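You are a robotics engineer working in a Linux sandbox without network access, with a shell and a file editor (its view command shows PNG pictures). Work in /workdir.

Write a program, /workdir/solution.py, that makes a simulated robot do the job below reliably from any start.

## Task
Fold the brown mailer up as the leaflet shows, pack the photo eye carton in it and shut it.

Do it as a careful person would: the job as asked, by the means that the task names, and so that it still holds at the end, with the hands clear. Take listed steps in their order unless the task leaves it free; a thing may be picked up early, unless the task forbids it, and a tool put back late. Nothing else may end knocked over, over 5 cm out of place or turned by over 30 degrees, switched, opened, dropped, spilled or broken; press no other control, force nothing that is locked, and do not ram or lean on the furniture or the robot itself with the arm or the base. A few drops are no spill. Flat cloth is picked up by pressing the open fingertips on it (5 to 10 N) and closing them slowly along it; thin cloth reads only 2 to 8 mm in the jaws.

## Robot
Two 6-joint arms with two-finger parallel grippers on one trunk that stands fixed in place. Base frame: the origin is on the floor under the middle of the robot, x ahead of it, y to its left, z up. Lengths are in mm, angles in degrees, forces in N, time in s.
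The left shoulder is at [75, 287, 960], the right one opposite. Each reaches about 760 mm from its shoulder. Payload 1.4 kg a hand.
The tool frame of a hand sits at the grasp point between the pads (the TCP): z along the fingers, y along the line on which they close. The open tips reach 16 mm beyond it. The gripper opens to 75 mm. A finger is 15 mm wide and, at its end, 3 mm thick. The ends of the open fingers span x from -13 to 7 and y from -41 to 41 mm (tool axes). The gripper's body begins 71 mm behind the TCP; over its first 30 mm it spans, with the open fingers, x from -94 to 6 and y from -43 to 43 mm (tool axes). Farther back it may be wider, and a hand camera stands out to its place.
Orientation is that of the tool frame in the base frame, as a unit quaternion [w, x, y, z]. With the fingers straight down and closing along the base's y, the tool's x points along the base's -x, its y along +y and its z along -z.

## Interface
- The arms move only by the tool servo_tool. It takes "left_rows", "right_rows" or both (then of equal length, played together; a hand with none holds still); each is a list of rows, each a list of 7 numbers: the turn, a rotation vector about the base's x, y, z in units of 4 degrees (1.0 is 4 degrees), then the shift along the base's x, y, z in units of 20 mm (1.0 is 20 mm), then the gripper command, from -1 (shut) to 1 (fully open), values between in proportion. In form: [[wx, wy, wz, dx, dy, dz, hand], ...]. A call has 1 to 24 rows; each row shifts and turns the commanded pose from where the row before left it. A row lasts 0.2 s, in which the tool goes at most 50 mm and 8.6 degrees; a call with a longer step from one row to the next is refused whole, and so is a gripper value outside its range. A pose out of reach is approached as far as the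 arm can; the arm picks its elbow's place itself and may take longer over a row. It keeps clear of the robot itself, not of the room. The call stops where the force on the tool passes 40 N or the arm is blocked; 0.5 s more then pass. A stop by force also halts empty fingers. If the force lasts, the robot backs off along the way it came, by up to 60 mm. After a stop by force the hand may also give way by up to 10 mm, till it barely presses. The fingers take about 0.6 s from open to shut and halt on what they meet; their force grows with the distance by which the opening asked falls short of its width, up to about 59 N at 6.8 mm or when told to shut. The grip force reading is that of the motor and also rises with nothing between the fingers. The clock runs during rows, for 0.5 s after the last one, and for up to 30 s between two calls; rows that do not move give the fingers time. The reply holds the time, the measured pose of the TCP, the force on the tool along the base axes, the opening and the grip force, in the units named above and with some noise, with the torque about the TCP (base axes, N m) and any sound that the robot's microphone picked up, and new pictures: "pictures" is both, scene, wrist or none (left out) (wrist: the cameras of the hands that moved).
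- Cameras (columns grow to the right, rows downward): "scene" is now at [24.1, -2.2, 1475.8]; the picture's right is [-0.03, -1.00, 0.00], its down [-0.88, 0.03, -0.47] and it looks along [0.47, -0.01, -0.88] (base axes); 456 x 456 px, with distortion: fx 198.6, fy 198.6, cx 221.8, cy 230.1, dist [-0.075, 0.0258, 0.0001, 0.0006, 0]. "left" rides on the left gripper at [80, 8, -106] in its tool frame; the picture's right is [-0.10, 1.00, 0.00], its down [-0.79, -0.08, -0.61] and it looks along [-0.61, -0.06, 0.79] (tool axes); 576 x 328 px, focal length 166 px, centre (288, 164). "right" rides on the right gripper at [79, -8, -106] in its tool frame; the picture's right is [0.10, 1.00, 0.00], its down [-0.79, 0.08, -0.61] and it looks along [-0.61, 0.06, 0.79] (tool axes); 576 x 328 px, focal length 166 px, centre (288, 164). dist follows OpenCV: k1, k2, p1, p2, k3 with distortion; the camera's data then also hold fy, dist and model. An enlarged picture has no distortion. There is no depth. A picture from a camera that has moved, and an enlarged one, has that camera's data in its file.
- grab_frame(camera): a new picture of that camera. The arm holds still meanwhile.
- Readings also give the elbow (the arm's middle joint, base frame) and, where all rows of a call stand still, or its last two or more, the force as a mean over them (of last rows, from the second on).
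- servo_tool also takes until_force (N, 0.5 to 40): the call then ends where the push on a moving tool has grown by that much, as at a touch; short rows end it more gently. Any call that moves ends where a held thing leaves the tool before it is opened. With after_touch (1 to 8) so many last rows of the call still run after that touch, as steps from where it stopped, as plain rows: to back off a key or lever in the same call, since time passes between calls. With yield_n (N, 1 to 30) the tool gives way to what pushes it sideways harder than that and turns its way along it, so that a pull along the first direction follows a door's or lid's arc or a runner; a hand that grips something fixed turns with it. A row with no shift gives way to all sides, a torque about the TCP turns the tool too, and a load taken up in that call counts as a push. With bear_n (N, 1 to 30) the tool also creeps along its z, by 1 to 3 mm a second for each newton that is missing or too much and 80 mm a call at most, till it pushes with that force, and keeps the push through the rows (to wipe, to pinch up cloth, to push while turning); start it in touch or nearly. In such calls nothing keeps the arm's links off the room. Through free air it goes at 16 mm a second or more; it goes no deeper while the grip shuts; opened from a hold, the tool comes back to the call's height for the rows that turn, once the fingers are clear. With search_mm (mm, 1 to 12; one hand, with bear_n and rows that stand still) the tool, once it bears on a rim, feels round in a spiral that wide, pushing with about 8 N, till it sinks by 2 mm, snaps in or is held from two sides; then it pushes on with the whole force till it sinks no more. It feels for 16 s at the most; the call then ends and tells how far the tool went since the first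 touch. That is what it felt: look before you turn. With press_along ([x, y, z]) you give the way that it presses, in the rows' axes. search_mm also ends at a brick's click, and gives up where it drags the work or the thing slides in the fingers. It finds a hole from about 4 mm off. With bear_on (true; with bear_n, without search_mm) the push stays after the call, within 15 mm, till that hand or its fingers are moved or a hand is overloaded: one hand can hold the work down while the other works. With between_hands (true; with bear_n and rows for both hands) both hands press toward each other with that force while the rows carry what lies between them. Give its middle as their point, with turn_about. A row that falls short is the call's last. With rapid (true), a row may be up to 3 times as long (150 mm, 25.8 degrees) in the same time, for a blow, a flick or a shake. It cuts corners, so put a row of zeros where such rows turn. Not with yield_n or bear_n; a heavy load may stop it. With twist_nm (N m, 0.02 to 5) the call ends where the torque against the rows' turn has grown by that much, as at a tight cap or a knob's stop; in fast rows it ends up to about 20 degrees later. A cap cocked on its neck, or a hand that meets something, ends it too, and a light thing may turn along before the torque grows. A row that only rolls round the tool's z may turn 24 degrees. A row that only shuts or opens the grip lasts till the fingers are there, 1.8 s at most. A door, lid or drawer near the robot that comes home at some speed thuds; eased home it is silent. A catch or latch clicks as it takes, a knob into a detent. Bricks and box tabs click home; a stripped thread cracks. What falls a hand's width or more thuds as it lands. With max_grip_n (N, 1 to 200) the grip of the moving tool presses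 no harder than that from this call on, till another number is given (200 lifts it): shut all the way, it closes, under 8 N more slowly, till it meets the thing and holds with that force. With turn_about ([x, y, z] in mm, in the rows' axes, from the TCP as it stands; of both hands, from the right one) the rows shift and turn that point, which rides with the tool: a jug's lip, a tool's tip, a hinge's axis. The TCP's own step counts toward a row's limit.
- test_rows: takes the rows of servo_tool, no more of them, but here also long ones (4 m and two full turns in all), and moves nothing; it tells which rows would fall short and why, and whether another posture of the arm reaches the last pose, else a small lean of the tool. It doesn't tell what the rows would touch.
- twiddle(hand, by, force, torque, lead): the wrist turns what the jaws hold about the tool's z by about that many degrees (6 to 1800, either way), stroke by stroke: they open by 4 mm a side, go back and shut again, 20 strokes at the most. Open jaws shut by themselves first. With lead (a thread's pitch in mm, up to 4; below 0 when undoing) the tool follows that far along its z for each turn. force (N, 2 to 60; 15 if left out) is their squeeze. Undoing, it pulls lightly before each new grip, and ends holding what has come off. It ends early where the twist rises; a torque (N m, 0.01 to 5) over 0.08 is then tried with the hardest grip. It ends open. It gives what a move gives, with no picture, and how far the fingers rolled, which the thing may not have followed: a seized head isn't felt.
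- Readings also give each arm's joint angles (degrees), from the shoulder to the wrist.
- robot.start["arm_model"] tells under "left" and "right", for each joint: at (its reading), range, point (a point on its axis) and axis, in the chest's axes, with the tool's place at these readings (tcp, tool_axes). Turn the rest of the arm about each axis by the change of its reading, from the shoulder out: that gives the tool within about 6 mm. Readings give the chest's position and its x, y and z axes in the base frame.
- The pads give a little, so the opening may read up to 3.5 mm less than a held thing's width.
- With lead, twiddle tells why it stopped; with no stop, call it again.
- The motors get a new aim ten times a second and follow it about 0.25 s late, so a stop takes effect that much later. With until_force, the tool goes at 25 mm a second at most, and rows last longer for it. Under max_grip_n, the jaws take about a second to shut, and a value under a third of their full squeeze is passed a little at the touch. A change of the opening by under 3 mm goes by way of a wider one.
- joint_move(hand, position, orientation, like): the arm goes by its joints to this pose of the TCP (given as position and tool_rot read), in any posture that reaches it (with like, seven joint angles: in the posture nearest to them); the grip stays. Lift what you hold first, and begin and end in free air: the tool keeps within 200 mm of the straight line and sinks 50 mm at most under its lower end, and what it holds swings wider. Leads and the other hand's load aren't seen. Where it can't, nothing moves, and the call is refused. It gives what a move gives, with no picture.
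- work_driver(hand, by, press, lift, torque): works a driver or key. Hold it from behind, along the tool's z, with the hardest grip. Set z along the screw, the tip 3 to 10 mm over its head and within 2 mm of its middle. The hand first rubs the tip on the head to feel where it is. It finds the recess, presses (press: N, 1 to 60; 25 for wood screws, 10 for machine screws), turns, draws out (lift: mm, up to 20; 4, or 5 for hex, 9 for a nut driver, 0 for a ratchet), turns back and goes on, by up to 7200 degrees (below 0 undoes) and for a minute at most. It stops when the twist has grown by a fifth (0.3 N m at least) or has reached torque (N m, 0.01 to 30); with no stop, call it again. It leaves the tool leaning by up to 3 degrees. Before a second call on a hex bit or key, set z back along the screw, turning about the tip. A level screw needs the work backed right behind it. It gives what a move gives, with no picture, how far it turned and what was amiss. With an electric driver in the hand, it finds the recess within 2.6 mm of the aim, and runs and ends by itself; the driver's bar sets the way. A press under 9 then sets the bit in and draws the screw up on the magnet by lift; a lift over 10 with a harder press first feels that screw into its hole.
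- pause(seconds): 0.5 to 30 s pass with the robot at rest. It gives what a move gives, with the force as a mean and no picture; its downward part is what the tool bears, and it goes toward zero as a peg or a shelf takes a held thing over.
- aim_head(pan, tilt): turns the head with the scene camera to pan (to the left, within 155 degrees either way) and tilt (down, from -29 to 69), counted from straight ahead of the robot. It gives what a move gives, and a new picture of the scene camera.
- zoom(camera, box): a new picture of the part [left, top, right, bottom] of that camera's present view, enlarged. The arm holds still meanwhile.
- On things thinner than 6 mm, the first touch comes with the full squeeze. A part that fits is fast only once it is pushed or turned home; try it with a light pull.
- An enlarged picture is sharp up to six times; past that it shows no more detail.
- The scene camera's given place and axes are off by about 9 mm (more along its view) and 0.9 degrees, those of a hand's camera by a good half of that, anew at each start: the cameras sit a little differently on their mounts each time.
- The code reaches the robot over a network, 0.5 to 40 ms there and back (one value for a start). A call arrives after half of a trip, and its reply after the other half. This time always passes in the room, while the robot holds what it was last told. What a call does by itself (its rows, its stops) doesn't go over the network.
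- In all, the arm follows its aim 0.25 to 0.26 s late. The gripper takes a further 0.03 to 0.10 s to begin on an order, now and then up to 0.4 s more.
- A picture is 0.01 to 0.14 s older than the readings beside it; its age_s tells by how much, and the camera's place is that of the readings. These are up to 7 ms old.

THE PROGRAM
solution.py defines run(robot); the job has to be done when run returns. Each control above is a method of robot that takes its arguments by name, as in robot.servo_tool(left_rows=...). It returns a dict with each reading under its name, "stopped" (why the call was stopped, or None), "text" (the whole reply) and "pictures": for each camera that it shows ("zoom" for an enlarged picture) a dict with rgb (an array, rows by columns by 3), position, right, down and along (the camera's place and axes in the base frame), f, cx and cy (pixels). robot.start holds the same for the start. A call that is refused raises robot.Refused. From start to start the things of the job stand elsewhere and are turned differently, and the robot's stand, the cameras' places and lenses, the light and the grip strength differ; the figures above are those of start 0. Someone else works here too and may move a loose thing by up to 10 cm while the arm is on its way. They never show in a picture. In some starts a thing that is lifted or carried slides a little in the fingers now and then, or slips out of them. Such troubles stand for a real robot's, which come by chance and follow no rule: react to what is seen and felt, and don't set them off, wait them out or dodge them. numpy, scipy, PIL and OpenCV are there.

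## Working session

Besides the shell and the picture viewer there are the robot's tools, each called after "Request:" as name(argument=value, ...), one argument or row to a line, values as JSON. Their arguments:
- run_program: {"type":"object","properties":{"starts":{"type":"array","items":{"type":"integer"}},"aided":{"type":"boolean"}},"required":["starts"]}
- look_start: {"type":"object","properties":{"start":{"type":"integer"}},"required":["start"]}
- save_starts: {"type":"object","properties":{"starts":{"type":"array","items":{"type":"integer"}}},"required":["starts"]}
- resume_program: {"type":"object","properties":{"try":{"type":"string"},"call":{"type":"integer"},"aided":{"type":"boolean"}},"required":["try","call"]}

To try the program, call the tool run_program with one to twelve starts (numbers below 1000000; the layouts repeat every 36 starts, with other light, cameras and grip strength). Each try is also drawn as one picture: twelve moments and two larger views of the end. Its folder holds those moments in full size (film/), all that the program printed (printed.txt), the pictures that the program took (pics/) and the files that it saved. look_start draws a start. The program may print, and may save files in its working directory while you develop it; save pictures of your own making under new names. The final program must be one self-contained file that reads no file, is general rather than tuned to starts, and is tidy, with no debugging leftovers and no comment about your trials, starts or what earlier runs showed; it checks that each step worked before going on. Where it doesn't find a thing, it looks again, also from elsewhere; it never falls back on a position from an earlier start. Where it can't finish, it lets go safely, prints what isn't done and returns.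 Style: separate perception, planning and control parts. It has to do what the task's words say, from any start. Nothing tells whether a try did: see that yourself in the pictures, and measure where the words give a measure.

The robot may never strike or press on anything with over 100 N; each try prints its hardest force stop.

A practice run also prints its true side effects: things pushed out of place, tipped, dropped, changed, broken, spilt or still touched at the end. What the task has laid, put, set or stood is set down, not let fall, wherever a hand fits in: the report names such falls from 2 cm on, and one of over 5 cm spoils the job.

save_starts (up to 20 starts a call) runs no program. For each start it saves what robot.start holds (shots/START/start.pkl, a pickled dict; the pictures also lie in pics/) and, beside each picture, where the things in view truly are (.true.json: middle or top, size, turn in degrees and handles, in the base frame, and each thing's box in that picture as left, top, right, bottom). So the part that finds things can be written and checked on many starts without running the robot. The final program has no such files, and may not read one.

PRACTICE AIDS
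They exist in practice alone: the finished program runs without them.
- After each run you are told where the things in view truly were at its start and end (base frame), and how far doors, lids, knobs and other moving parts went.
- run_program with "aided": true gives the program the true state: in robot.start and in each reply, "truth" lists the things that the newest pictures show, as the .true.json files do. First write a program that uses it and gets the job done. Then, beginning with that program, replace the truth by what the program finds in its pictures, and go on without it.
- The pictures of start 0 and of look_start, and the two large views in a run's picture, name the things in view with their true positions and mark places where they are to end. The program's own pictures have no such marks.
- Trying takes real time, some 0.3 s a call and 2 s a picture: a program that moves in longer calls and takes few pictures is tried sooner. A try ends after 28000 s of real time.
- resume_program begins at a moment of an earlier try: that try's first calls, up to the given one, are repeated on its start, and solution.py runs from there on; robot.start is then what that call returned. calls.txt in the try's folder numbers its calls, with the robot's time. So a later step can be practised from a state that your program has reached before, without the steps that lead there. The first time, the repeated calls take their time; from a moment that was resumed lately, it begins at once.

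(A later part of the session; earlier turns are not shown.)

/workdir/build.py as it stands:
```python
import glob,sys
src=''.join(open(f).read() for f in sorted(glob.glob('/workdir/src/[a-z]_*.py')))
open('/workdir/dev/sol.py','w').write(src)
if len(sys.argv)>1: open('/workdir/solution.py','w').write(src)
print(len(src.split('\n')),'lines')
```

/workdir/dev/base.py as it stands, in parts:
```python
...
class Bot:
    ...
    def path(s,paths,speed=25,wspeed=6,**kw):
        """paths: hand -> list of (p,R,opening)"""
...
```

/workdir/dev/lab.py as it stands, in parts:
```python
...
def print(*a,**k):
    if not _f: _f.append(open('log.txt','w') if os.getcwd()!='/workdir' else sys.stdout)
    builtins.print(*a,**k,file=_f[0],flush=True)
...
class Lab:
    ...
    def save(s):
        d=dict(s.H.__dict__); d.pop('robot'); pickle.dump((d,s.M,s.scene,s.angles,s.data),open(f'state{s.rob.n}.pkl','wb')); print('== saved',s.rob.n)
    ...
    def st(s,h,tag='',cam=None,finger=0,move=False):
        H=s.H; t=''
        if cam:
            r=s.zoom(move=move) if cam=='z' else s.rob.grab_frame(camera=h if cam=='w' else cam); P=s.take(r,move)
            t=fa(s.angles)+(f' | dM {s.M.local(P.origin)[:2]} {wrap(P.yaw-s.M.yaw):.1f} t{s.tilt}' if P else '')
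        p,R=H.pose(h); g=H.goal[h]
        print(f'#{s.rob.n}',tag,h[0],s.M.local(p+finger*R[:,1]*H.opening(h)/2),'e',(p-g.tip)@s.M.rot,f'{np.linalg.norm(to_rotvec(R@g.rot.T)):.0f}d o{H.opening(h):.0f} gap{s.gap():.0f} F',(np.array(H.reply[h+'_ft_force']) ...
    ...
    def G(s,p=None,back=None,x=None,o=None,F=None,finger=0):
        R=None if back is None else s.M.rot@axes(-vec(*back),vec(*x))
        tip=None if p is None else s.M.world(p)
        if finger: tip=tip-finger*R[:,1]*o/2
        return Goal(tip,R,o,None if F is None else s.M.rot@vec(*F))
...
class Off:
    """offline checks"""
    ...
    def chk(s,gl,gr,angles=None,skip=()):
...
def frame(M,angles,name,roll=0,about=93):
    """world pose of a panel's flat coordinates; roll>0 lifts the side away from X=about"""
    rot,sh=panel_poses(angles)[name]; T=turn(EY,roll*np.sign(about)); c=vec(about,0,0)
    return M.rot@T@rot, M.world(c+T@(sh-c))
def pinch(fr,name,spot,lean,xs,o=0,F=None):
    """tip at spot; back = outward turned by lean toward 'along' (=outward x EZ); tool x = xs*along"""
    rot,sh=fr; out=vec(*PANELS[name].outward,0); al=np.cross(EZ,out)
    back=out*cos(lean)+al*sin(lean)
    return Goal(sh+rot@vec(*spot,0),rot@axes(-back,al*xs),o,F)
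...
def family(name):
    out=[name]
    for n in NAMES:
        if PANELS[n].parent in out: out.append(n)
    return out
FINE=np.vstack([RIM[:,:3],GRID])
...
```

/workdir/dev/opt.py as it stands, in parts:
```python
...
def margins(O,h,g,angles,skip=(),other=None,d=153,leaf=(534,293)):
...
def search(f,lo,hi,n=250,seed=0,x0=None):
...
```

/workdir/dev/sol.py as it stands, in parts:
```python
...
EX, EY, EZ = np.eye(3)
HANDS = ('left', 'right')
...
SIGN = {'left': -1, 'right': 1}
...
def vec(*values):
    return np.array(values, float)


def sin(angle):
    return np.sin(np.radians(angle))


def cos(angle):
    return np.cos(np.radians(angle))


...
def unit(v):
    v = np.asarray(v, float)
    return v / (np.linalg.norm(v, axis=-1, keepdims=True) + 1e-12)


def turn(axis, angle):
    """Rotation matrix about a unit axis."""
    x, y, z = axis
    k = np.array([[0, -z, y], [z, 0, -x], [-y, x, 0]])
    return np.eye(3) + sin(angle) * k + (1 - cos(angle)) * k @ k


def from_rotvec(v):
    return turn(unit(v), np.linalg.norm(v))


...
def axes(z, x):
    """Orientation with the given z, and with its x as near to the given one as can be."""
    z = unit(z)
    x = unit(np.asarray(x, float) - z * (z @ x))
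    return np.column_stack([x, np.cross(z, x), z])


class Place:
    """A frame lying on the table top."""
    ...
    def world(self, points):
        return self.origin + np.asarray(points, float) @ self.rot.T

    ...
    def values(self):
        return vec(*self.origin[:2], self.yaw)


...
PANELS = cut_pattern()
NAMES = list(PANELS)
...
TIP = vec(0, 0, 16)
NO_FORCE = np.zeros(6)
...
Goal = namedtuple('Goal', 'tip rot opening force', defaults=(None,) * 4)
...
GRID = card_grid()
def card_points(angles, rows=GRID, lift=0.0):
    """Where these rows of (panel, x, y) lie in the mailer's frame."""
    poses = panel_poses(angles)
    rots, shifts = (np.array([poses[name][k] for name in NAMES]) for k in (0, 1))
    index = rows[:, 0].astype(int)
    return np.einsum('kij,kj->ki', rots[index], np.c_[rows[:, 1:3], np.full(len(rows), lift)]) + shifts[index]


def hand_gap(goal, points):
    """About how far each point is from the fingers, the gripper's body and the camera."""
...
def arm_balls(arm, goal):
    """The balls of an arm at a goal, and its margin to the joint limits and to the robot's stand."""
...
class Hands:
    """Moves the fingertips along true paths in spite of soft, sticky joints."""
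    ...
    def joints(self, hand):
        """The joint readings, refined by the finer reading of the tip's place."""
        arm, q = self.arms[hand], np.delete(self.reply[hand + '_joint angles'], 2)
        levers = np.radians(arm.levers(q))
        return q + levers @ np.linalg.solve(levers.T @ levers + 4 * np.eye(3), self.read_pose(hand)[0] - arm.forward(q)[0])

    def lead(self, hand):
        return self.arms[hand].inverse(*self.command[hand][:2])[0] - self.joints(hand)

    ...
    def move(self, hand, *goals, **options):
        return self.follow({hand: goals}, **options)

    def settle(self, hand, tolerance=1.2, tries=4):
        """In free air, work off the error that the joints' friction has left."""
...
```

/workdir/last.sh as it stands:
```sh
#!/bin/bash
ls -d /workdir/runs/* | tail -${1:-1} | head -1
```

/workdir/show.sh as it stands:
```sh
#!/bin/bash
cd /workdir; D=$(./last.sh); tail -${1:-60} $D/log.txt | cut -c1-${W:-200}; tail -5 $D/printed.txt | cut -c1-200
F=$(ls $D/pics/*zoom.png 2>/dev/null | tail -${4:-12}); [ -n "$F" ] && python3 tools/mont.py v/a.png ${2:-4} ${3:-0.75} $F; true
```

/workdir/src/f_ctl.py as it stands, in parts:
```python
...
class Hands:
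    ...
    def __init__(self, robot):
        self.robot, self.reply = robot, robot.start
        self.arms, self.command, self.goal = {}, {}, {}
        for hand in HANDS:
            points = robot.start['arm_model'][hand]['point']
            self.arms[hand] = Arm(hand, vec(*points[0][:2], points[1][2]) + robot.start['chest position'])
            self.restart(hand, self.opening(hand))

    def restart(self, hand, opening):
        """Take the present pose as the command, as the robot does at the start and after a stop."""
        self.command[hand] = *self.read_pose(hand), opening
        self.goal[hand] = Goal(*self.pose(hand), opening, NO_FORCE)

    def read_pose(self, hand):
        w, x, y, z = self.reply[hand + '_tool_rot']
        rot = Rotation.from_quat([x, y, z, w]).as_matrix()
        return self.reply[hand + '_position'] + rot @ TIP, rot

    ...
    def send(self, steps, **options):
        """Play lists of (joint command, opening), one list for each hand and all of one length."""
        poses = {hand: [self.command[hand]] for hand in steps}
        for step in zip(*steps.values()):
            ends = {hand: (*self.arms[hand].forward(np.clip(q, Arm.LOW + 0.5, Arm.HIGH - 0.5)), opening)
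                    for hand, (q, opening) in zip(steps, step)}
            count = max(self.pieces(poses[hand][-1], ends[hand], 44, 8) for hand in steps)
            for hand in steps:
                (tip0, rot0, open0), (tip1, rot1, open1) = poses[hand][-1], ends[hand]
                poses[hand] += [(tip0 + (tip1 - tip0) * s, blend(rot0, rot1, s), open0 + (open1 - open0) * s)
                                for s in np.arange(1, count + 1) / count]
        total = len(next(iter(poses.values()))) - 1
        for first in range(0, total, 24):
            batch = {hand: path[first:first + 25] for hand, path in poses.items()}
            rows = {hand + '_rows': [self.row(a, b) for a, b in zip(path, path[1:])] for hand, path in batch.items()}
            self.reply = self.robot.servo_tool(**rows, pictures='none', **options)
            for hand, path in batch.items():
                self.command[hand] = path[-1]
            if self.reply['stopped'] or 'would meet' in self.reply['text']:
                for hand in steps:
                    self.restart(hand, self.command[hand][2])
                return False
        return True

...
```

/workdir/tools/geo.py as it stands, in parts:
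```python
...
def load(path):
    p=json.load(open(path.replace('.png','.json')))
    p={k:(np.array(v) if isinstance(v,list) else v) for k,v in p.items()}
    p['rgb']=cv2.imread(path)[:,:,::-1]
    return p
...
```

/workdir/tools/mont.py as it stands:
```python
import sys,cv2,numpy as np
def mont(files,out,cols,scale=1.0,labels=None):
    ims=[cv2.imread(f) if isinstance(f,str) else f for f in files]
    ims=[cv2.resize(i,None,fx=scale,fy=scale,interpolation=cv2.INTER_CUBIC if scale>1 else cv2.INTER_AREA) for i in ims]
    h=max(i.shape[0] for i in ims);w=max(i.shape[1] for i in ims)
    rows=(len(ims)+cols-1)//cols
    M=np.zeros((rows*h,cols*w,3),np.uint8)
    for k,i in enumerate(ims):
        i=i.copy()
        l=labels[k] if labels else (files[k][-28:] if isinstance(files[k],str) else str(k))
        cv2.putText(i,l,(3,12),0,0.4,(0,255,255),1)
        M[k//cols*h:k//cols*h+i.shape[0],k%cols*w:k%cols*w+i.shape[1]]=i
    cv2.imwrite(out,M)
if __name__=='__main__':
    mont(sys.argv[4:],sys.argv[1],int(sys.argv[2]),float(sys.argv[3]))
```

View /workdir/v/a.png

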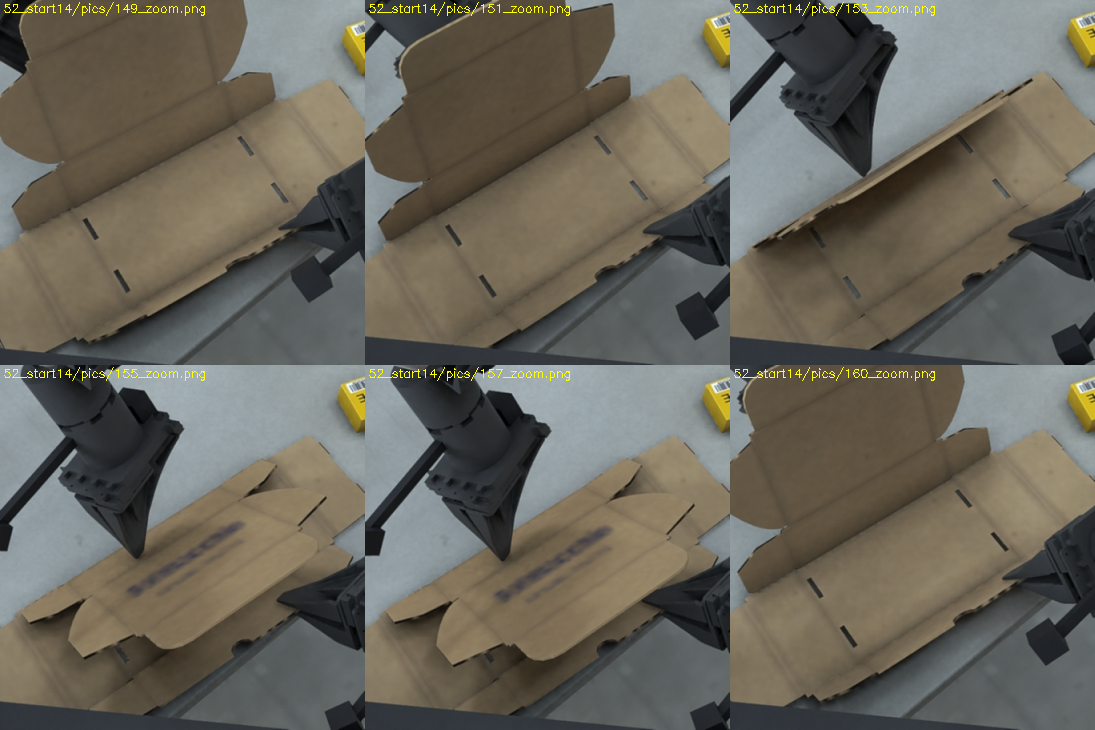

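```bash
cd /workdir
cat >> dev/lab.py <<'E'
def ear_path(M,side,wall,a,tilt=45,r=22,o=60,tw=0):
    """straddle path; u outward from ear hinge, v inward of wall"""
    rot,sh=frame(M,{wall:a},wall); s=SIGN[side]; t=PANELS[wall].outward[1]
    U,V,Rr=rot@vec(s,0,0),rot[:,2],rot@vec(0,t,0); O=sh+rot@vec(90*s,56.5*t,0)
    R=axes(-(U*sin(tilt)+Rr*cos(tilt)),Rr-U)
    R=turn(Rr,tw)@R
    def g(u,v1,o=o,r=r): return Goal(O+U*u+V*(v1-o/2)+Rr*r,R,o,NO_FORCE)
    return g
E
cat > /tmp/o.py <<'E'
import sys; sys.path.insert(0,'/workdir/dev')
from opt import *
for pose in ((337,23,-53),(350,30,-65),(370,40,-75),(360,40,-85),(390,60,-70)):
    O=Off(*pose); ang={'front':90,'back':72}
    gr=pinch(frame(O.M,ang,'front'),'front',[62.1,-82.2],15,-1); B=arm_balls(O.arms['right'],gr._replace(force=NO_FORCE))
    print(pose,'R',margins(O,'right',gr,ang,family('front')).round())
    for wall in('front','back'):
      for tilt in (40,50):
        g=ear_path(O.M,'left',wall,ang[wall],tilt)
        print('  ',wall,tilt,np.min([margins(O,'left',g(*p),ang,['left '+wall+' ear',wall],B) for p in((35,-25),(0,36),(-20,30),(-22,5,7))],0).round())
E
python3 /tmp/o.py
```

```text
(337, 23, -53) R [ 38. 108. 340.  22.  46. 300.]
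   front 40 [-62. -92. 249.  16.  21.  55.]
   front 50 [-62. -99. 237.   4.   7.  81.]
   back 40 [-35.  51.  91. -14. -26. 145.]
   back 50 [-41.  22.  82.  -6. -85. 159.]
(350, 30, -65) R [ 24. 112. 338.  22.  46. 300.]
   front 40 [-45. -56. 204.  16.  21.  54.]
   front 50 [-57. -65. 192.   4.   7.  52.]
   back 40 [-14.  96.  37. -14. -26. 145.]
   back 50 [-18.  89.  21.  -6. -85. 159.]
(370, 40, -75) R [ 11. 114. 327.  22.  46. 300.]
   front 40 [-12. -13. 161.  16.  21.  54.]
   front 50 [-12. -27. 149.   4.   7.  80.]
   back 40 [  3.  79.  -6. -14. -26. 146.]
   back 50 [  2.  72. -26.  -6. -85. 159.]
(360, 40, -85) R [ -3. 106. 334.  22.  46. 300.]
   front 40 [  7.  26. 143.  16.  21.  54.]
   front 50 [  9.  26. 122.   4.   7.  80.]
   back 40 [ 15.  63. -17. -14. -26. 146.]
   back 50 [ 16.  56. -41.  -6. -85. 159.]
(390, 60, -70) R [ 17. 105. 302.  22.  46. 300.]
   front 40 [-14. -14. 151.  16.  21.  54.]
   front 50 [-15. -33. 139.   4.   7.  80.]
   back 40 [  1.  80. -21. -14. -26. 146.]
   back 50 [ -1.  74. -39.  -6. -85. 159.]
```

```bash
cd /workdir; cat >> dev/lab.py <<'E'
def ori(M,az,el,roll):
    """back vector: azimuth az from -X toward +Y, elevation el; roll 0: tool x toward -Y, roll -90: toward +X"""
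    b=vec(-cos(el)*cos(az),cos(el)*sin(az),sin(el)); t=turn(EZ,-az)@vec(0,-1,0)
    return M.rot@axes(-b,t)@turn(EZ,roll+az)
def lean(M,bx,by,head):
    """tool whose back leans by bx, by degrees toward +X, +Y; tool x heads to angle head in the mailer frame"""
    b=unit(vec(np.tan(np.radians(bx)),np.tan(np.radians(by)),1))
    return M.rot@from_rotvec(unit(np.cross(EZ,b))*np.degrees(np.arccos(b[2])))@axes(-EZ,vec(cos(head),sin(head),0))
EARWAY=[(44,-14),(40,12),(22,32),(-5,38),(-28,26),(-38,9)]
def ear_at(M,side,wall,a,u,v,R,r=20):
    rot,sh=frame(M,{wall:a},wall); s=SIGN[side]; t=PANELS[wall].outward[1]
    return Goal(sh+rot@vec((90+u)*s,(56.5+r)*t,v),R,0,NO_FORCE)
E
cat > /tmp/o.py <<'E'
import sys; sys.path.insert(0,'/workdir/dev')
from opt import *
for pose in ((350,30,-65),):
    O=Off(*pose); ang={'front':90,'back':70}
    gr=pinch(frame(O.M,ang,'front'),'front',[62.1,-82.2],15,-1); B=arm_balls(O.arms['right'],gr._replace(force=NO_FORCE))
    for wall in('front','back'):
        def f(x):
            R=lean(O.M,*x); out=[]
            for u,v in (EARWAY[0],EARWAY[3],EARWAY[5]):
                g=ear_at(O.M,'left',wall,ang[wall],u,v,R); out.append(margins(O,'left',g,ang,['left '+wall+' ear',wall],B))
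                p=O.M.world(card_points(ang,GRID[GRID[:,0]==NAMES.index(wall)])); out[-1][3]=min(out[-1][3],hand_gap(g,p).min()*2+2)
            return np.min(out,0)
        print(wall); search(f,(-45,-40,-180),(20,40,180),120)
E
time python3 /tmp/o.py
```

```text
front
0.5 [-44.  34. 155.] [ 20.  40. 143.   7.  15.  42.]
0.4 [ -45.   27. -180.] [ 18.  26. 175.  10.  22.  34.]
-0.1 [  4.   3. -65.] [ 29.  14. 219.   3.  50.  13.]
back
0.8 [-27. -12. 148.] [ 26.  54. 135.  10.  40.  38.]
0.8 [-26. -15. 151.] [ 26.  53. 142.  10.  40.  36.]
0.7 [-15. -35. -81.] [ 23.  38. 165.   8.  36.  47.]
real	0m9.281s
user	0m9.246s
sys	0m0.106s
```

```bash
cd /workdir; cat > solution.py <<'E'
import sys; sys.path.insert(0,'/workdir/dev')
from lab import *
def run(robot):
    L=Lab(robot,'052',126); H=L.H; G=L.G; spot=[62.1,-82.2]
    def P(f,M=None,dz=0,down=0):
        g=pinch(frame(M or L.M,{'front':f},'front'),'front',spot,15,-1)
        return g._replace(tip=g.tip+dz*EZ,force=vec(0,0,-down))
    h='left'; g=H.goal[h]
    H.move(h,g._replace(tip=g.tip+L.M.rot@vec(-20,30,0)),g._replace(tip=g.tip+L.M.rot@vec(-170,30,20)),speed=25)
    H.move(h,Goal(L.M.world((-200,40,150)),lean(L.M,-27,-12,150)),speed=25)
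    T=Place(375,25,-65); M0=L.M
    H.move('right',P(92),*[P(92,Place(*(M0.values()+(T.values()-M0.values())*u))) for u in (.3,.6,1)],P(92,T,down=4),speed=10); L.M=T
    L.st('right','carried','z',move=True); print(L.M.values())
    for wall,o in (('back',(-27,-12,150)),('front',(-35,25,170))):
        R=lean(L.M,*o); a=L.angles[wall]; E=lambda u,v,r=20: ear_at(L.M,'left',wall,a,u,v,R,r)
        H.move(h,E(90,-14,110),E(75,-16,25),E(*EARWAY[0]),speed=20); L.st(h,wall+' behind '+L.chk(),'z')
        H.move(h,*[E(*p) for p in EARWAY[1:4]],speed=10); L.st(h,'half '+L.chk(),'z')
        H.move(h,*[E(*p) for p in EARWAY[4:]],E(-38,0),speed=10); L.st(h,'over '+L.chk(),'z'); L.st('right')
        H.move(h,E(-28,26),E(-5,42),E(15,42,30),E(25,42,90),speed=12); L.st(h,'off '+L.chk(),'z')
    L.save()
E
```

```text
(no output)
```

Request:
resume_program(
  try="runs/052_start14",
  call=126,
  aided=true,
)

```text
start 14: the program ran to its end; ended at 204 s after 20 calls; force stops 0; side effects: mailer front is still touched; picture: runs/053_start14/film.png
truly, at the start (base frame, mm): brown mailer middle [382.0, 86.0, 731.0], turned -81.0 degrees; photo eye carton middle [549.0, -175.0, 743.0], turned 117.0 degrees; brown mailer inside top [386.0, 86.0, 733.0], turned -81.0 degrees; brown mailer left front ear middle [283.0, 185.0, 731.0], turned to -0.0 degrees (shut 90.0, open 0.0); brown mailer front wall middle [301.0, 72.0, 731.0], turned to 0.0 degrees (shut 90.0, open 0.0); brown mailer left outer wall middle [363.0, 204.0, 731.0], turned to -0.0 degrees (shut 90.0, open 0.0); brown mailer left wall top middle [358.0, 233.0, 731.0], turned to 0.0 degrees (shut 90.0, open 0.0); brown mailer left inner wall middle [353.0, 262.0, 731.0], turned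 to 0.0 degrees (shut 90.0, open 0.0); brown mailer left back ear middle [444.0, 212.0, 731.0], turned to 0.0 degrees (shut 90.0, open 0.0); brown mailer back wall middle [465.0, 99.0, 731.0], turned to -0.0 degrees (shut 90.0, open 0.0); brown mailer right front ear middle [321.0, -41.0, 731.0], turned to -0.0 degrees (shut 90.0, open 0.0); brown mailer right outer wall middle [402.0, -33.0, 731.0], turned to -0.0 degrees (shut 90.0, open 0.0); brown mailer left lid wing middle [529.0, 212.0, 731.0], turned to 0.0 degrees (shut 90.0, open 0.0); brown mailer right wall top middle [407.0, -62.0, 731.0], turned to 0.0 degrees (shut 90.0, open 0.0); brown mailer right back ear middle [482.0, -14.0, 731.0], turned to 0.0 degrees (shut 90.0, open 0.0); brown mailer lid middle [545.0, 112.0, 731.0], turned to -0.0 degrees (shut 90.0, open 0.0)
truly, at the end (base frame, mm): brown mailer middle [392.0, 29.0, 742.0], turned -64.0 degrees; photo eye carton middle [552.0, -181.0, 743.0], turned 117.0 degrees; brown mailer inside top [396.0, 31.0, 743.0], turned -64.0 degrees; brown mailer right front ear middle [392.0, -100.0, 774.0], turned to -0.4 degrees (shut 90.0, open 0.0); brown mailer front wall middle [341.0, 3.0, 777.0], turned to 78.1 degrees (shut 90.0, open 0.0); brown mailer left front ear middle [322.0, 97.0, 779.0], turned to 83.0 degrees (shut 90.0, open 0.0); brown mailer right outer wall middle [446.0, -79.0, 740.0], turned to 1.2 degrees (shut 90.0, open 0.0); brown mailer left wall top middle [326.0, 163.0, 745.0], turned to 0.2 degrees (shut 90.0, open 0.0); brown mailer left outer wall middle [339.0, 136.0, 745.0], turned to 0.3 degrees (shut 90.0, open 0.0); brown mailer left inner wall middle [313.0, 189.0, 746.0], turned to -0.0 degrees (shut 90.0, open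 0.0); brown mailer right wall top middle [459.0, -105.0, 740.0], turned to 0.6 degrees (shut 90.0, open 0.0); brown mailer right inner wall middle [472.0, -131.0, 741.0], turned to 0.4 degrees (shut 90.0, open 0.0); brown mailer left back ear middle [407.0, 164.0, 755.0], turned to -0.6 degrees (shut 90.0, open 0.0); brown mailer right back ear middle [508.0, -42.0, 750.0], turned to -0.5 degrees (shut 90.0, open 0.0); brown mailer back wall middle [458.0, 61.0, 754.0], turned to 57.9 degrees (shut 90.0, open 0.0); brown mailer left lid wing middle [462.0, 175.0, 818.0], turned to 1.3 degrees (shut 90.0, open 0.0)
truly, parts that move: brown mailer left front ear turns from 90 (shut) to 0 (open) degrees: -0 at the start, -0 to 163.4 on the way, 83 at the end; brown mailer front wall turns from 90 (shut) to 0 (open) degrees: 0 at the start, 0 to 78.3 on the way, 78.1 at the end; brown mailer left outer wall turns from 90 (shut) to 0 (open) degrees: -0 at the start, -0 to 0.3 on the way, 0.3 at the end; brown mailer left wall top turns from 90 (shut) to 0 (open) degrees: 0 at the start, 0 to 0.2 on the way, 0.2 at the end; brown mailer left inner wall turns from 90 (shut) to 0 (open) degrees: 0 at the start, 0 to 0 on the way, -0 at the end; brown mailer left back ear turns from 90 (shut) to 0 (open) degrees: 0 at the start, -4.3 to 4.1 on the way, -0.6 at the end; brown mailer back wall turns from 90 (shut) to 0 (open) degrees: -0 at the start, -0 to 139.1 on the way, 57.9 at the end; brown mailer right front ear turns from 90 (shut) to 0 (open) degrees: -0 at the start, -0.5 to 0.1 on the way, -0.4 at the end
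```

```bash
cd /workdir; rm -f v/a.png; W=260 ./show.sh 30 4 0.7 8
```

```text
#130 carried r [ 63.1 -56.5  54.5] e [-9.4 21.3 27.3] 7d o2 gap153 F [-1. -0.  3.] Ro=2 B=68 F=74 | dM [0. 0.] 0.0 t12
[384.8  46.  -61.6]
#132 back behind l:lim30,st81 r:lim24,st103 l [-141.4   78.3   17. ] e [-7.4  1.3  2.4] 1d o0 gap137 F [-4. -1.  3.] Ro=2 B=68 LB=4 F=75 | dM [7.8 1.9] -1.1 t11
#134 half l:lim33,st73 r:lim24,st103 l [-84.4  33.7  41.3] e [0.6 4.6 6.8] 2d o0 gap61 F [-3. -2.  1.] Ro=2 B=68 F=76 | dM [10.6  2.7] -1.5 t11
#136 over l:lim44,st105 r:lim24,st103 l [-54.3  71.1  25.6] e [-2.3  6.9  5.6] 2d o0 gap73 F [-3. -3.  3.] Ro=2 B=57 F=76 | dM [10.7  2.9] -1.7 t10
#136  r [ 71.  -55.5  50.4] e [-1.5 22.2 23.3] 6d o2 gap73 F [0. 0. 3.] 
#138 off l:lim36,st110 r:lim24,st103 l [-115.6   61.6  109.6] e [-0.6  9.5  8.9] 3d o0 gap89 F [ 2. -1. -3.] Ro=2 B=57 F=76 | dM [10.7  2.9] -1.7 t10
#140 front behind l:lim26,st54 r:lim24,st103 l [-136.7  -69.7   22.4] e [-2.7  5.3  5. ] 2d o0 gap115 F [-2. -1.  3.] Ro=2 B=57 LF=4 F=76 | dM [11.   2.7] -1.7 t10
#142 half l:lim44,st122 r:lim24,st103 l [-97.  -24.1  32.4] e [-12.    0.6   2.1] 3d o0 gap79 F [-4. -1.  2.] B=58 LF=64 F=76 | dM [23.3 10.8] -3.4 t9
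#144 over l:lim42,st102 r:lim24,st103 l [-58.8 -49.3  24.4] e [-6.8 12.2  3.5] 3d o0 gap45 F [ 1.  5. -4.] B=58 LF=163 F=78 | dM [20.5 -2.9] -1.6 t9
#144  r [ 79.2 -60.8  46.5] e [ 6.7 17.  19.3] 5d o2 gap45 F [ 1. -2.  2.] 
#146 off l:lim42,st97 r:lim24,st103 l [-116.7  -30.   106.5] e [-1.7  8.1  7.4] 3d o0 gap97 F [-1.  1. -2.] B=58 LF=83 F=78 | dM [18.5 -1.6] -2.1 t9
== saved 146
```

View /workdir/v/a.png

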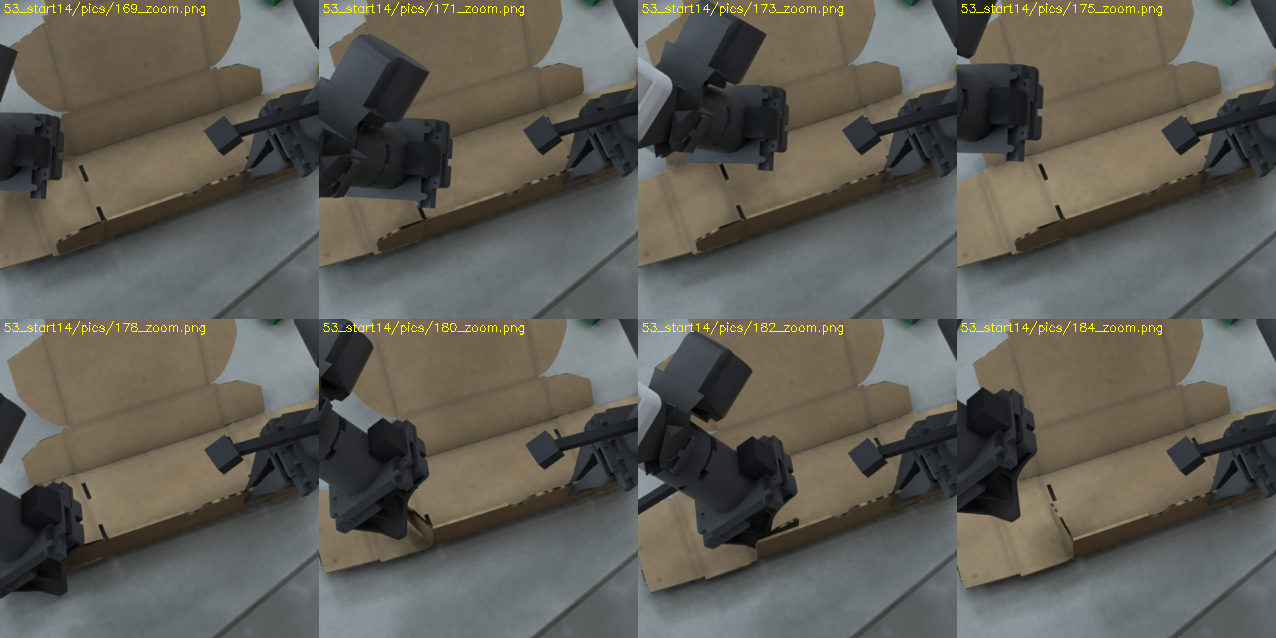

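```bash
cd /workdir; tail -22 runs/053_start14/calls.txt | cut -c1-160 | head -8; cat > /tmp/c.py <<'E'
import sys; sys.path.insert(0,'/workdir/dev')
from lab import *
for run,n in (('048',83),('050',102),('051',115),('052',126),('053',146)):
    d,M,*_=pickle.load(open(glob.glob(f'/workdir/runs/{run}*/state{n}.pkl')[0],'rb'))
    H=Hands.__new__(Hands); H.__dict__.update(d)
    for h in HANDS:
        q=H.joints(h); A=H.arms[h]
        print(run,h,'q',q,'lead',H.lead(h),'F',H.reply[h+'_ft_force'],H.reply[h+'_torque'])
print(H.reply['text'])
E
python3 /tmp/c.py
```

```text
125 173.1 s servo_tool
126 173.1 s zoom
127 175.4 s servo_tool
128 178.8 s servo_tool
129 181.3 s servo_tool
130 181.3 s zoom
131 185.1 s servo_tool
132 185.1 s zoom
048 left q [ 10.   -4.8 136.1  35.9  77.1  43.8] lead [-0.3 -0.9  0.2  1.6  0.9  1.4] F [3.4, -1.1, 1.0] [-0.06, -0.03, -0.02]
048 right q [ 27.   28.9 154.4 -38.7  74.4  90.2] lead [ 0.2 -0.3  0.5  1.7  0.3  1.7] F [1.1, -0.1, 1.7] [-0.04, -0.2, 0.02]
050 left q [ -0.2  39.9  97.3  44.7  49.  -25.7] lead [-0.2 -1.4 -1.2  1.3 -0.9 -0.5] F [1.9, 0.4, -2.3] [0.05, -0.02, 0.02]
050 right q [27.7 45.7 95.4 50.7 76.7 87. ] lead [0.3 3.1 0.5 0.9 3.8 1.7] F [-2.1, -1.6, 10.8] [-0.07, -0.29, 0.05]
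051 left q [  3.9  42.   92.   51.8  39.5 -37.2] lead [-0.1  3.2 -1.4  2.1 -1.5 -2.6] F [-5.7, -1.3, 0.9] [-0.02, -0.01, 0.04]
051 right q [ 24.5  26.8 141.2 -11.   70.1  82.4] lead [0.4 2.1 1.2 0.5 4.  1.9] F [0.7, -0.8, -1.9] [-0.03, -0.13, 0.06]
052 left q [ 10.9  47.4  88.6  50.2  39.2 -27.8] lead [-0.2  0.3 -1.3  1.3 -3.  -2.1] F [-0.3, -0.8, -2.1] [0.07, -0.04, 0.0]
052 right q [ 23.8  26.7 142.6 -15.5  67.9  79.1] lead [0.4 1.3 0.8 3.1 4.9 1.4] F [0.3, 0.0, -3.1] [0.0, -0.1, 0.08]
053 left q [ 17.7   5.4 133.7  26.3  51.5 -46.5] lead [ 1.2  1.3 -1.4  1.2 -0.8 -0.1] F [0.4, 0.9, -1.8] [-0.01, -0.05, -0.02]
053 right q [ 25.7  37.5 104.4  36.8  75.3  92. ] lead [0.5 3.7 1.2 0.7 2.  1.6] F [0.6, -1.5, 1.7] [-0.08, -0.11, -0.04]
time: 203.8
left_position: [300.9, 140.9, 852.7]
left_tool_rot: [0.198, 0.532, 0.771, -0.287]
left_ft_force: [0.4, 0.9, -1.8]
left_torque: [-0.01, -0.05, -0.02]
left_opening: 0.0
left_grasp_force: 40.8
left_joint angles: [17.6, 5.3, 0.0, 133.7, 26.3, 51.5, -46.5]
left_elbow: [102.2, 286.5, 1222.3]
right_position: [370.8, -56.4, 790.0]
right_tool_rot: [-0.104, 0.541, 0.831, 0.076]
right_ft_force: [0.6, -1.5, 1.7]
right_torque: [-0.08, -0.11, -0.04]
right_opening: 2.4
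right_grasp_force: 52.7
right_joint angles: [25.7, 37.5, 0.0, 104.4, 36.8, 75.3, 92.0]
right_elbow: [222.1, -223.3, 1170.5]
left joints allow a turn about the tool's z of: [70.0, -180.0]
chest position: [0.0, 0.1, 960.2]
chest axes: [[1.0, 0.0, 0.0], [0.0, 1.0, 0.0], [0.0, 0.0, 1.0]]
head pan, tilt: [6.0, 63.8]
stops so far: 1
```

```bash
cd /workdir
python3 - <<'E'
import re
s=open('src/f_ctl.py').read()
s=s.replace("""                for hand in steps:
                    self.restart(hand, self.command[hand][2])""","""                for hand in HANDS:
                    self.restart(hand, self.command[hand][2])""")
open('src/f_ctl.py','w').write(s)
s=open('solution.py').read()
s=s.replace("""    h='left'; g=H.goal[h]
""","""    d,*_=pickle.load(open(glob.glob('/workdir/runs/050*/state102.pkl')[0],'rb')); K=Hands.__new__(Hands); K.__dict__.update(d)
    (t0,R0,_),(t1,R1)=K.command['right'],K.read_pose('right'); t,R,o=H.command['right']; Rn=R@R0.T@R1
    H.command['right']=(t-R@TIP+(t1-R1@TIP)-(t0-R0@TIP)+Rn@TIP,Rn,o); print(H.lead('right'))
    h='left'; g=H.goal[h]
""").replace("Place(375,25,-65)","Place(372,45,-65)").replace("down=4","down=6")
open('solution.py','w').write(s)
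E
python3 build.py
```

```text
638 lines
```

Request:
resume_program(
  try="runs/052_start14",
  call=126,
  aided=true,
)

```text
start 14: the program ran to its end; ended at 204 s after 20 calls; force stops 0; side effects: mailer front is still touched; picture: runs/054_start14/film.png
truly, at the start (base frame, mm): brown mailer middle [382.0, 86.0, 731.0], turned -81.0 degrees; photo eye carton middle [549.0, -175.0, 743.0], turned 117.0 degrees; brown mailer inside top [386.0, 86.0, 733.0], turned -81.0 degrees; brown mailer left front ear middle [283.0, 185.0, 731.0], turned to -0.0 degrees (shut 90.0, open 0.0); brown mailer front wall middle [301.0, 72.0, 731.0], turned to 0.0 degrees (shut 90.0, open 0.0); brown mailer left outer wall middle [363.0, 204.0, 731.0], turned to -0.0 degrees (shut 90.0, open 0.0); brown mailer left wall top middle [358.0, 233.0, 731.0], turned to 0.0 degrees (shut 90.0, open 0.0); brown mailer left inner wall middle [353.0, 262.0, 731.0], turned to 0.0 degrees (shut 90.0, open 0.0); brown mailer left back ear middle [444.0, 212.0, 731.0], turned to 0.0 degrees (shut 90.0, open 0.0); brown mailer back wall middle [465.0, 99.0, 731.0], turned to -0.0 degrees (shut 90.0, open 0.0); brown mailer right front ear middle [321.0, -41.0, 731.0], turned to -0.0 degrees (shut 90.0, open 0.0); brown mailer right outer wall middle [402.0, -33.0, 731.0], turned to -0.0 degrees (shut 90.0, open 0.0); brown mailer left lid wing middle [529.0, 212.0, 731.0], turned to 0.0 degrees (shut 90.0, open 0.0); brown mailer right wall top middle [407.0, -62.0, 731.0], turned to 0.0 degrees (shut 90.0, open 0.0); brown mailer right back ear middle [482.0, -14.0, 731.0], turned to 0.0 degrees (shut 90.0, open 0.0); brown mailer lid middle [545.0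, 112.0, 731.0], turned to -0.0 degrees (shut 90.0, open 0.0)
truly, at the end (base frame, mm): brown mailer middle [372.0, 42.0, 732.0], turned -65.0 degrees; photo eye carton middle [549.0, -175.0, 743.0], turned 117.0 degrees; brown mailer inside top [375.0, 44.0, 733.0], turned -65.0 degrees; brown mailer right front ear middle [371.0, -86.0, 757.0], turned to 0.1 degrees (shut 90.0, open 0.0); brown mailer front wall middle [322.0, 18.0, 758.0], turned to 92.2 degrees (shut 90.0, open 0.0); brown mailer right outer wall middle [423.0, -66.0, 732.0], turned to 1.1 degrees (shut 90.0, open 0.0); brown mailer left front ear middle [305.0, 110.0, 757.0], turned to 88.9 degrees (shut 90.0, open 0.0); brown mailer left outer wall middle [320.0, 150.0, 732.0], turned to -0.1 degrees (shut 90.0, open 0.0); brown mailer right wall top middle [436.0, -93.0, 732.0], turned to 0.3 degrees (shut 90.0, open 0.0); brown mailer left wall top middle [307.0, 177.0, 733.0], turned to 0.2 degrees (shut 90.0, open 0.0); brown mailer left back ear middle [386.0, 175.0, 754.0], turned to -0.9 degrees (shut 90.0, open 0.0); brown mailer left inner wall middle [295.0, 204.0, 733.0], turned to -0.0 degrees (shut 90.0, open 0.0); brown mailer left lid wing middle [430.0, 181.0, 826.0], turned to 1.3 degrees (shut 90.0, open 0.0); brown mailer right inner wall middle [449.0, -120.0, 733.0], turned to 0.0 degrees (shut 90.0, open 0.0); brown mailer right back ear middle [484.0, -32.0, 753.0], turned to -0.8 degrees (shut 90.0, open 0.0); brown mailer back wall middle [435.0, 72.0, 755.0], turned to 59.0 degrees (shut 90.0, open 0.0)
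truly, parts that move: brown mailer left front ear turns from 90 (shut) to 0 (open) degrees: -0 at the start, -0 to 172 on the way, 88.9 at the end; brown mailer front wall turns from 90 (shut) to 0 (open) degrees: 0 at the start, 0 to 92.4 on the way, 92.2 at the end; brown mailer left outer wall turns from 90 (shut) to 0 (open) degrees: -0 at the start, -0.1 to -0 on the way, -0.1 at the end; brown mailer left wall top turns from 90 (shut) to 0 (open) degrees: 0 at the start, 0 to 0.2 on the way, 0.2 at the end; brown mailer left inner wall turns from 90 (shut) to 0 (open) degrees: 0 at the start, 0 to 0 on the way, -0 at the end; brown mailer left back ear turns from 90 (shut) to 0 (open) degrees: 0 at the start, -1 to 0 on the way, -0.9 at the end; brown mailer back wall turns from 90 (shut) to 0 (open) degrees: -0 at the start, -0 to 70.5 on the way, 59 at the end; brown mailer right front ear turns from 90 (shut) to 0 (open) degrees: -0 at the start, -0 to 0.1 on the way, 0.1 at the end
```

```bash
cd /workdir; rm -f v/a.png; W=260 ./show.sh 30 4 0.7 8
```

```text
[ 0.2 -0.9 -0.7  2.7  0.5  0.1]
#130 carried r [ 60.8 -55.6  29.1] e [-0.6 -2.4  1.9] 1d o2 gap148 F [-0. -5.  6.] Ro=2 B=68 F=92 | dM [0. 0.] 0.0 t1
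[367.8  44.  -63.2]
#132 back behind l:lim27,st78 r:lim21,st101 l [-146.    80.4   16.8] e [-12.    3.5   1.9] 2d o0 gap113 F [-6. -1.  4.] B=68 F=92 | dM [2.4 2.4] -1.4 t1
#134 half l:lim30,st60 r:lim21,st101 l [-84.8  33.   41.3] e [0.2 4.3 7.2] 2d o0 gap33 F [-3. -2.  1.] B=68 F=92 | dM [4.1 3.6] -2.0 t1
#136 over l:lim41,st92 r:lim21,st101 l [-54.4  69.6  24.9] e [-2.4  5.7  4.8] 2d o0 gap42 F [-3. -3.  2.] B=59 F=92 | dM [4.1 3.6] -2.0 t1
#136  r [ 63.1 -53.7  28.4] e [ 1.7 -0.5  1.3] 1d o2 gap42 F [-0. -3.  7.] 
#138 off l:lim33,st96 r:lim21,st101 l [-115.5   60.1  109.9] e [-0.5  9.2  9.3] 3d o0 gap74 F [ 1. -1. -4.] B=59 F=92 | dM [4.  3.4] -1.8 t1
#140 front behind l:lim24,st48 r:lim21,st101 l [-136.2  -65.4   26.6] e [-2.2  4.3  4.6] 2d o0 gap90 F [-1. -1.  2.] B=59 F=92 | dM [4.  3.4] -1.8 t1
#142 half l:lim42,st117 r:lim21,st101 l [-91.8 -16.8  24. ] e [-6.8  0.9  4. ] 2d o0 gap56 F [-4. -1.  3.] B=59 LF=95 F=92 | dM [4.3 3.7] -2.0 t0
#144 over l:lim40,st94 r:lim21,st101 l [-56.7 -43.3  27. ] e [-4.7 12.4  5.6] 3d o0 gap18 F [ 2.  4. -4.] B=59 LF=172 F=92 | dM [3.7 2.9] -1.4 t0
#144  r [ 63.1 -53.9  28.3] e [ 1.7 -0.7  1.2] 1d o2 gap18 F [ 0. -3.  7.] 
#146 off l:lim44,st111 r:lim21,st101 l [-118.6   -3.8   97.3] e [-3.6  7.1  7.6] 3d o0 gap86 F [ 0. -0. -3.] B=59 LF=89 F=92 | dM [3.7 2.9] -1.4 t0
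== saved 146
```

View /workdir/v/a.png

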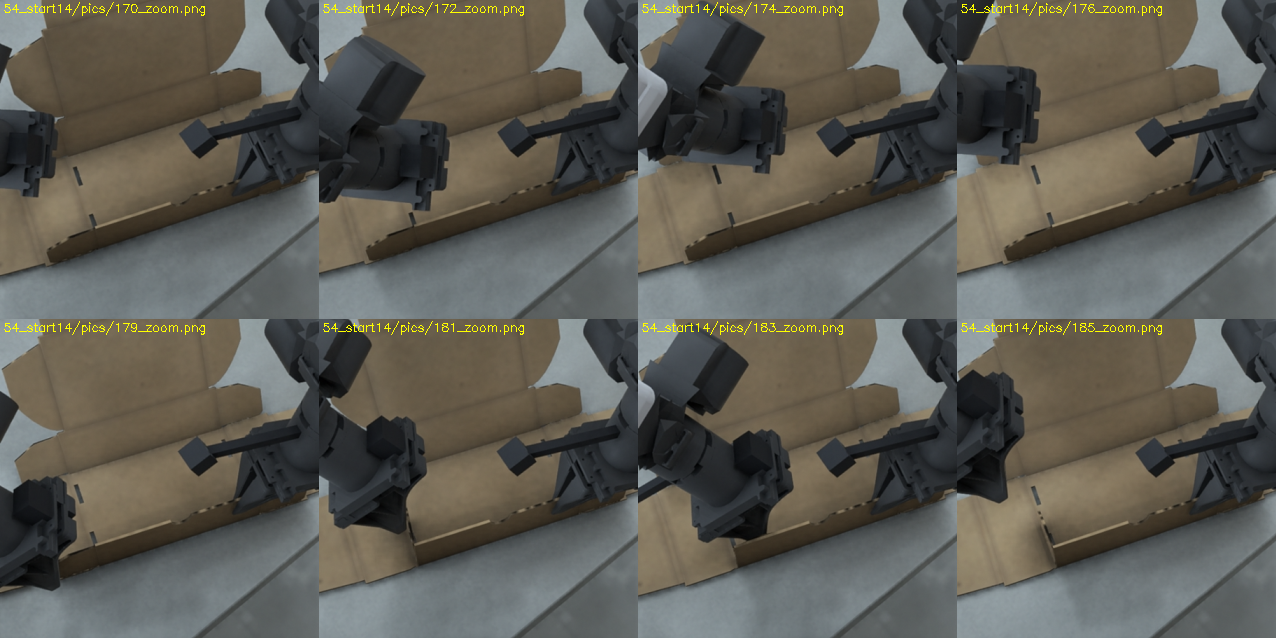

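```bash
cd /workdir; cat > /tmp/o.py <<'E'
import sys; sys.path.insert(0,'/workdir/dev')
from opt import *
for pose in ((372,45,-65),):
    O=Off(*pose); ang={'front':90,'back':62}
    gr=pinch(frame(O.M,ang,'front'),'front',[62.1,-82.2],15,-1); B=arm_balls(O.arms['right'],gr._replace(force=NO_FORCE))
    for wall in('back',):
        ear='left '+wall+' ear'
        def f(x):
            R=lean(O.M,*x); out=[]
            for u,v,e in ((38,-16,0),(-5,42,65),(-38,16,150)):
                g=ear_at(O.M,'left',wall,ang[wall],u,v,R); a={**ang,ear:e}; out.append(margins(O,'left',g,a,[ear,wall,'floor','left outer'],B))
                p=O.M.world(card_points(a,FINE[np.isin(FINE[:,0],[NAMES.index(wall),NAMES.index(ear)])])); out[-1][3]=min(out[-1][3],hand_gap(g,p).min()*2+2)
            return np.min(out,0)
        print(wall); search(f,(-50,-45,90),(20,40,330),200)
E
time python3 /tmp/o.py
```

```text
back
-0.6 [-50.  -9. 210.] [ 26.  74. 110.  -4.   6.  90.]
-0.6 [-45.  14. 129.] [ 8. 86. 40. -4. 22. 74.]
-0.6 [-42.   9. 130.] [13. 88. 51. -5. 23. 66.]
real	0m7.084s
user	0m7.009s
sys	0m0.129s
```

```bash
cd /workdir; cat > /tmp/o.py <<'E'
import sys; sys.path.insert(0,'/workdir/dev')
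from opt import *
O=Off(372,45,-65); ang={'front':90,'back':66}
gr=pinch(frame(O.M,ang,'front'),'front',[62.1,-82.2],15,-1); B=arm_balls(O.arms['right'],gr._replace(force=NO_FORCE))
wall='back'; ear='left back ear'
for u,v,e in ((34,-14,0),(12,28,45),(-12,42,90),(-38,20,150)):
        def f(x):
            R=lean(O.M,*x[:3]); out=[]
            g=ear_at(O.M,'left',wall,ang[wall],u,v,R,x[3]); a={**ang,ear:e}; out.append(margins(O,'left',g,a,[ear,wall,'floor','left outer'],B))
            p=O.M.world(card_points(a,FINE[np.isin(FINE[:,0],[NAMES.index(wall),NAMES.index(ear)])])); out[-1][3]=min(out[-1][3],hand_gap(g,p).min()*2+2)
            return np.min(out,0)
        print(u,v); search(f,(-55,-45,90,15),(20,50,330,28),200)
E
time python3 /tmp/o.py
```

```text
34 -14
1.1 [-22.  22. 290.  24.] [ 44.  90.  50.  10.  25. 147.]
1.1 [-50.  26. 207.  28.] [ 35. 101.  57.  10.  25. 190.]
1.1 [-38.  16. 277.  21.] [ 48.  98.  47.  10.  20. 185.]
12 28
1.9 [-12. -21. 237.  28.] [ 45.  71. 195.  18.  81.  78.]
1.9 [-13. -22. 236.  27.] [ 43.  69. 194.  19.  80.  78.]
1.8 [-12. -23. 233.  18.] [ 43.  65. 193.  18.  72.  73.]
-12 42
1.3 [  4. -16. 265.  25.] [ 55.  91. 210.  13.  79.  52.]
1.3 [  7. -15. 260.  21.] [ 51.  91. 209.  13.  74.  50.]
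1.3 [  5. -18. 267.  23.] [ 56.  89. 210.  13.  78.  50.]
-38 20
0.2 [-35. -44. 278.  27.] [ 23.  48. 195.   2.  39.  71.]
0.2 [-51. -24. 167.  24.] [ 22.  52. 146.   2.  23.  51.]
0.1 [-41. -23. 151.  18.] [ 26.  54. 159.   1.  53.  39.]
real	0m9.715s
user	0m9.813s
sys	0m0.065s
```

```bash
cd /workdir; cat > solution.py <<'E'
import sys; sys.path.insert(0,'/workdir/dev')
from lab import *
def run(robot):
    L=Lab(robot,'054',146); H=L.H; G=L.G; spot=[62.1,-82.2]; h='left'
    L.st(h,'start','z',move=True)
    E=lambda u,v,o,r=23,a=62: ear_at(L.M,'left','back',a,u,v,lean(L.M,*o),r)
    o1=(-30,20,280)
    H.move(h,G((-170,0,130)),Goal(L.M.world((-190,70,90)),lean(L.M,*o1)),E(80,-16,o1,30),E(55,-14,o1),speed=20); H.settle(h,2); H.move(h,E(32,-14,o1),speed=10); H.settle(h,2); L.st(h,' behind '+L.chk(),'z')
    H.move(h,E(32,8,(-25,10,275),a=68),E(14,30,(-12,-10,268),a=72),speed=8); L.st(h,'45 '+L.chk(),'z')
    H.move(h,E(-12,40,(0,-18,265),a=72),speed=8); L.st(h,'90 '+L.chk(),'z')
    H.move(h,E(-32,30,(-15,-32,270),a=70),E(-38,14,(-25,-40,275),a=66),E(-38,4,(-25,-40,275),a=64),speed=8); L.st(h,'over '+L.chk(),'z')
    H.move(h,E(-32,30,(-15,-32,270)),E(-8,42,(-10,-18,265)),E(20,42,(-15,-15,265),30),E(35,42,(-15,-15,265),80),speed=12); L.st(h,'off '+L.chk(),'z')
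    H.move(h,G((-220,0,120)),speed=25);L.st(h,'away '+L.chk(),'z')
    L.save()
E
```

```text
(no output)
```

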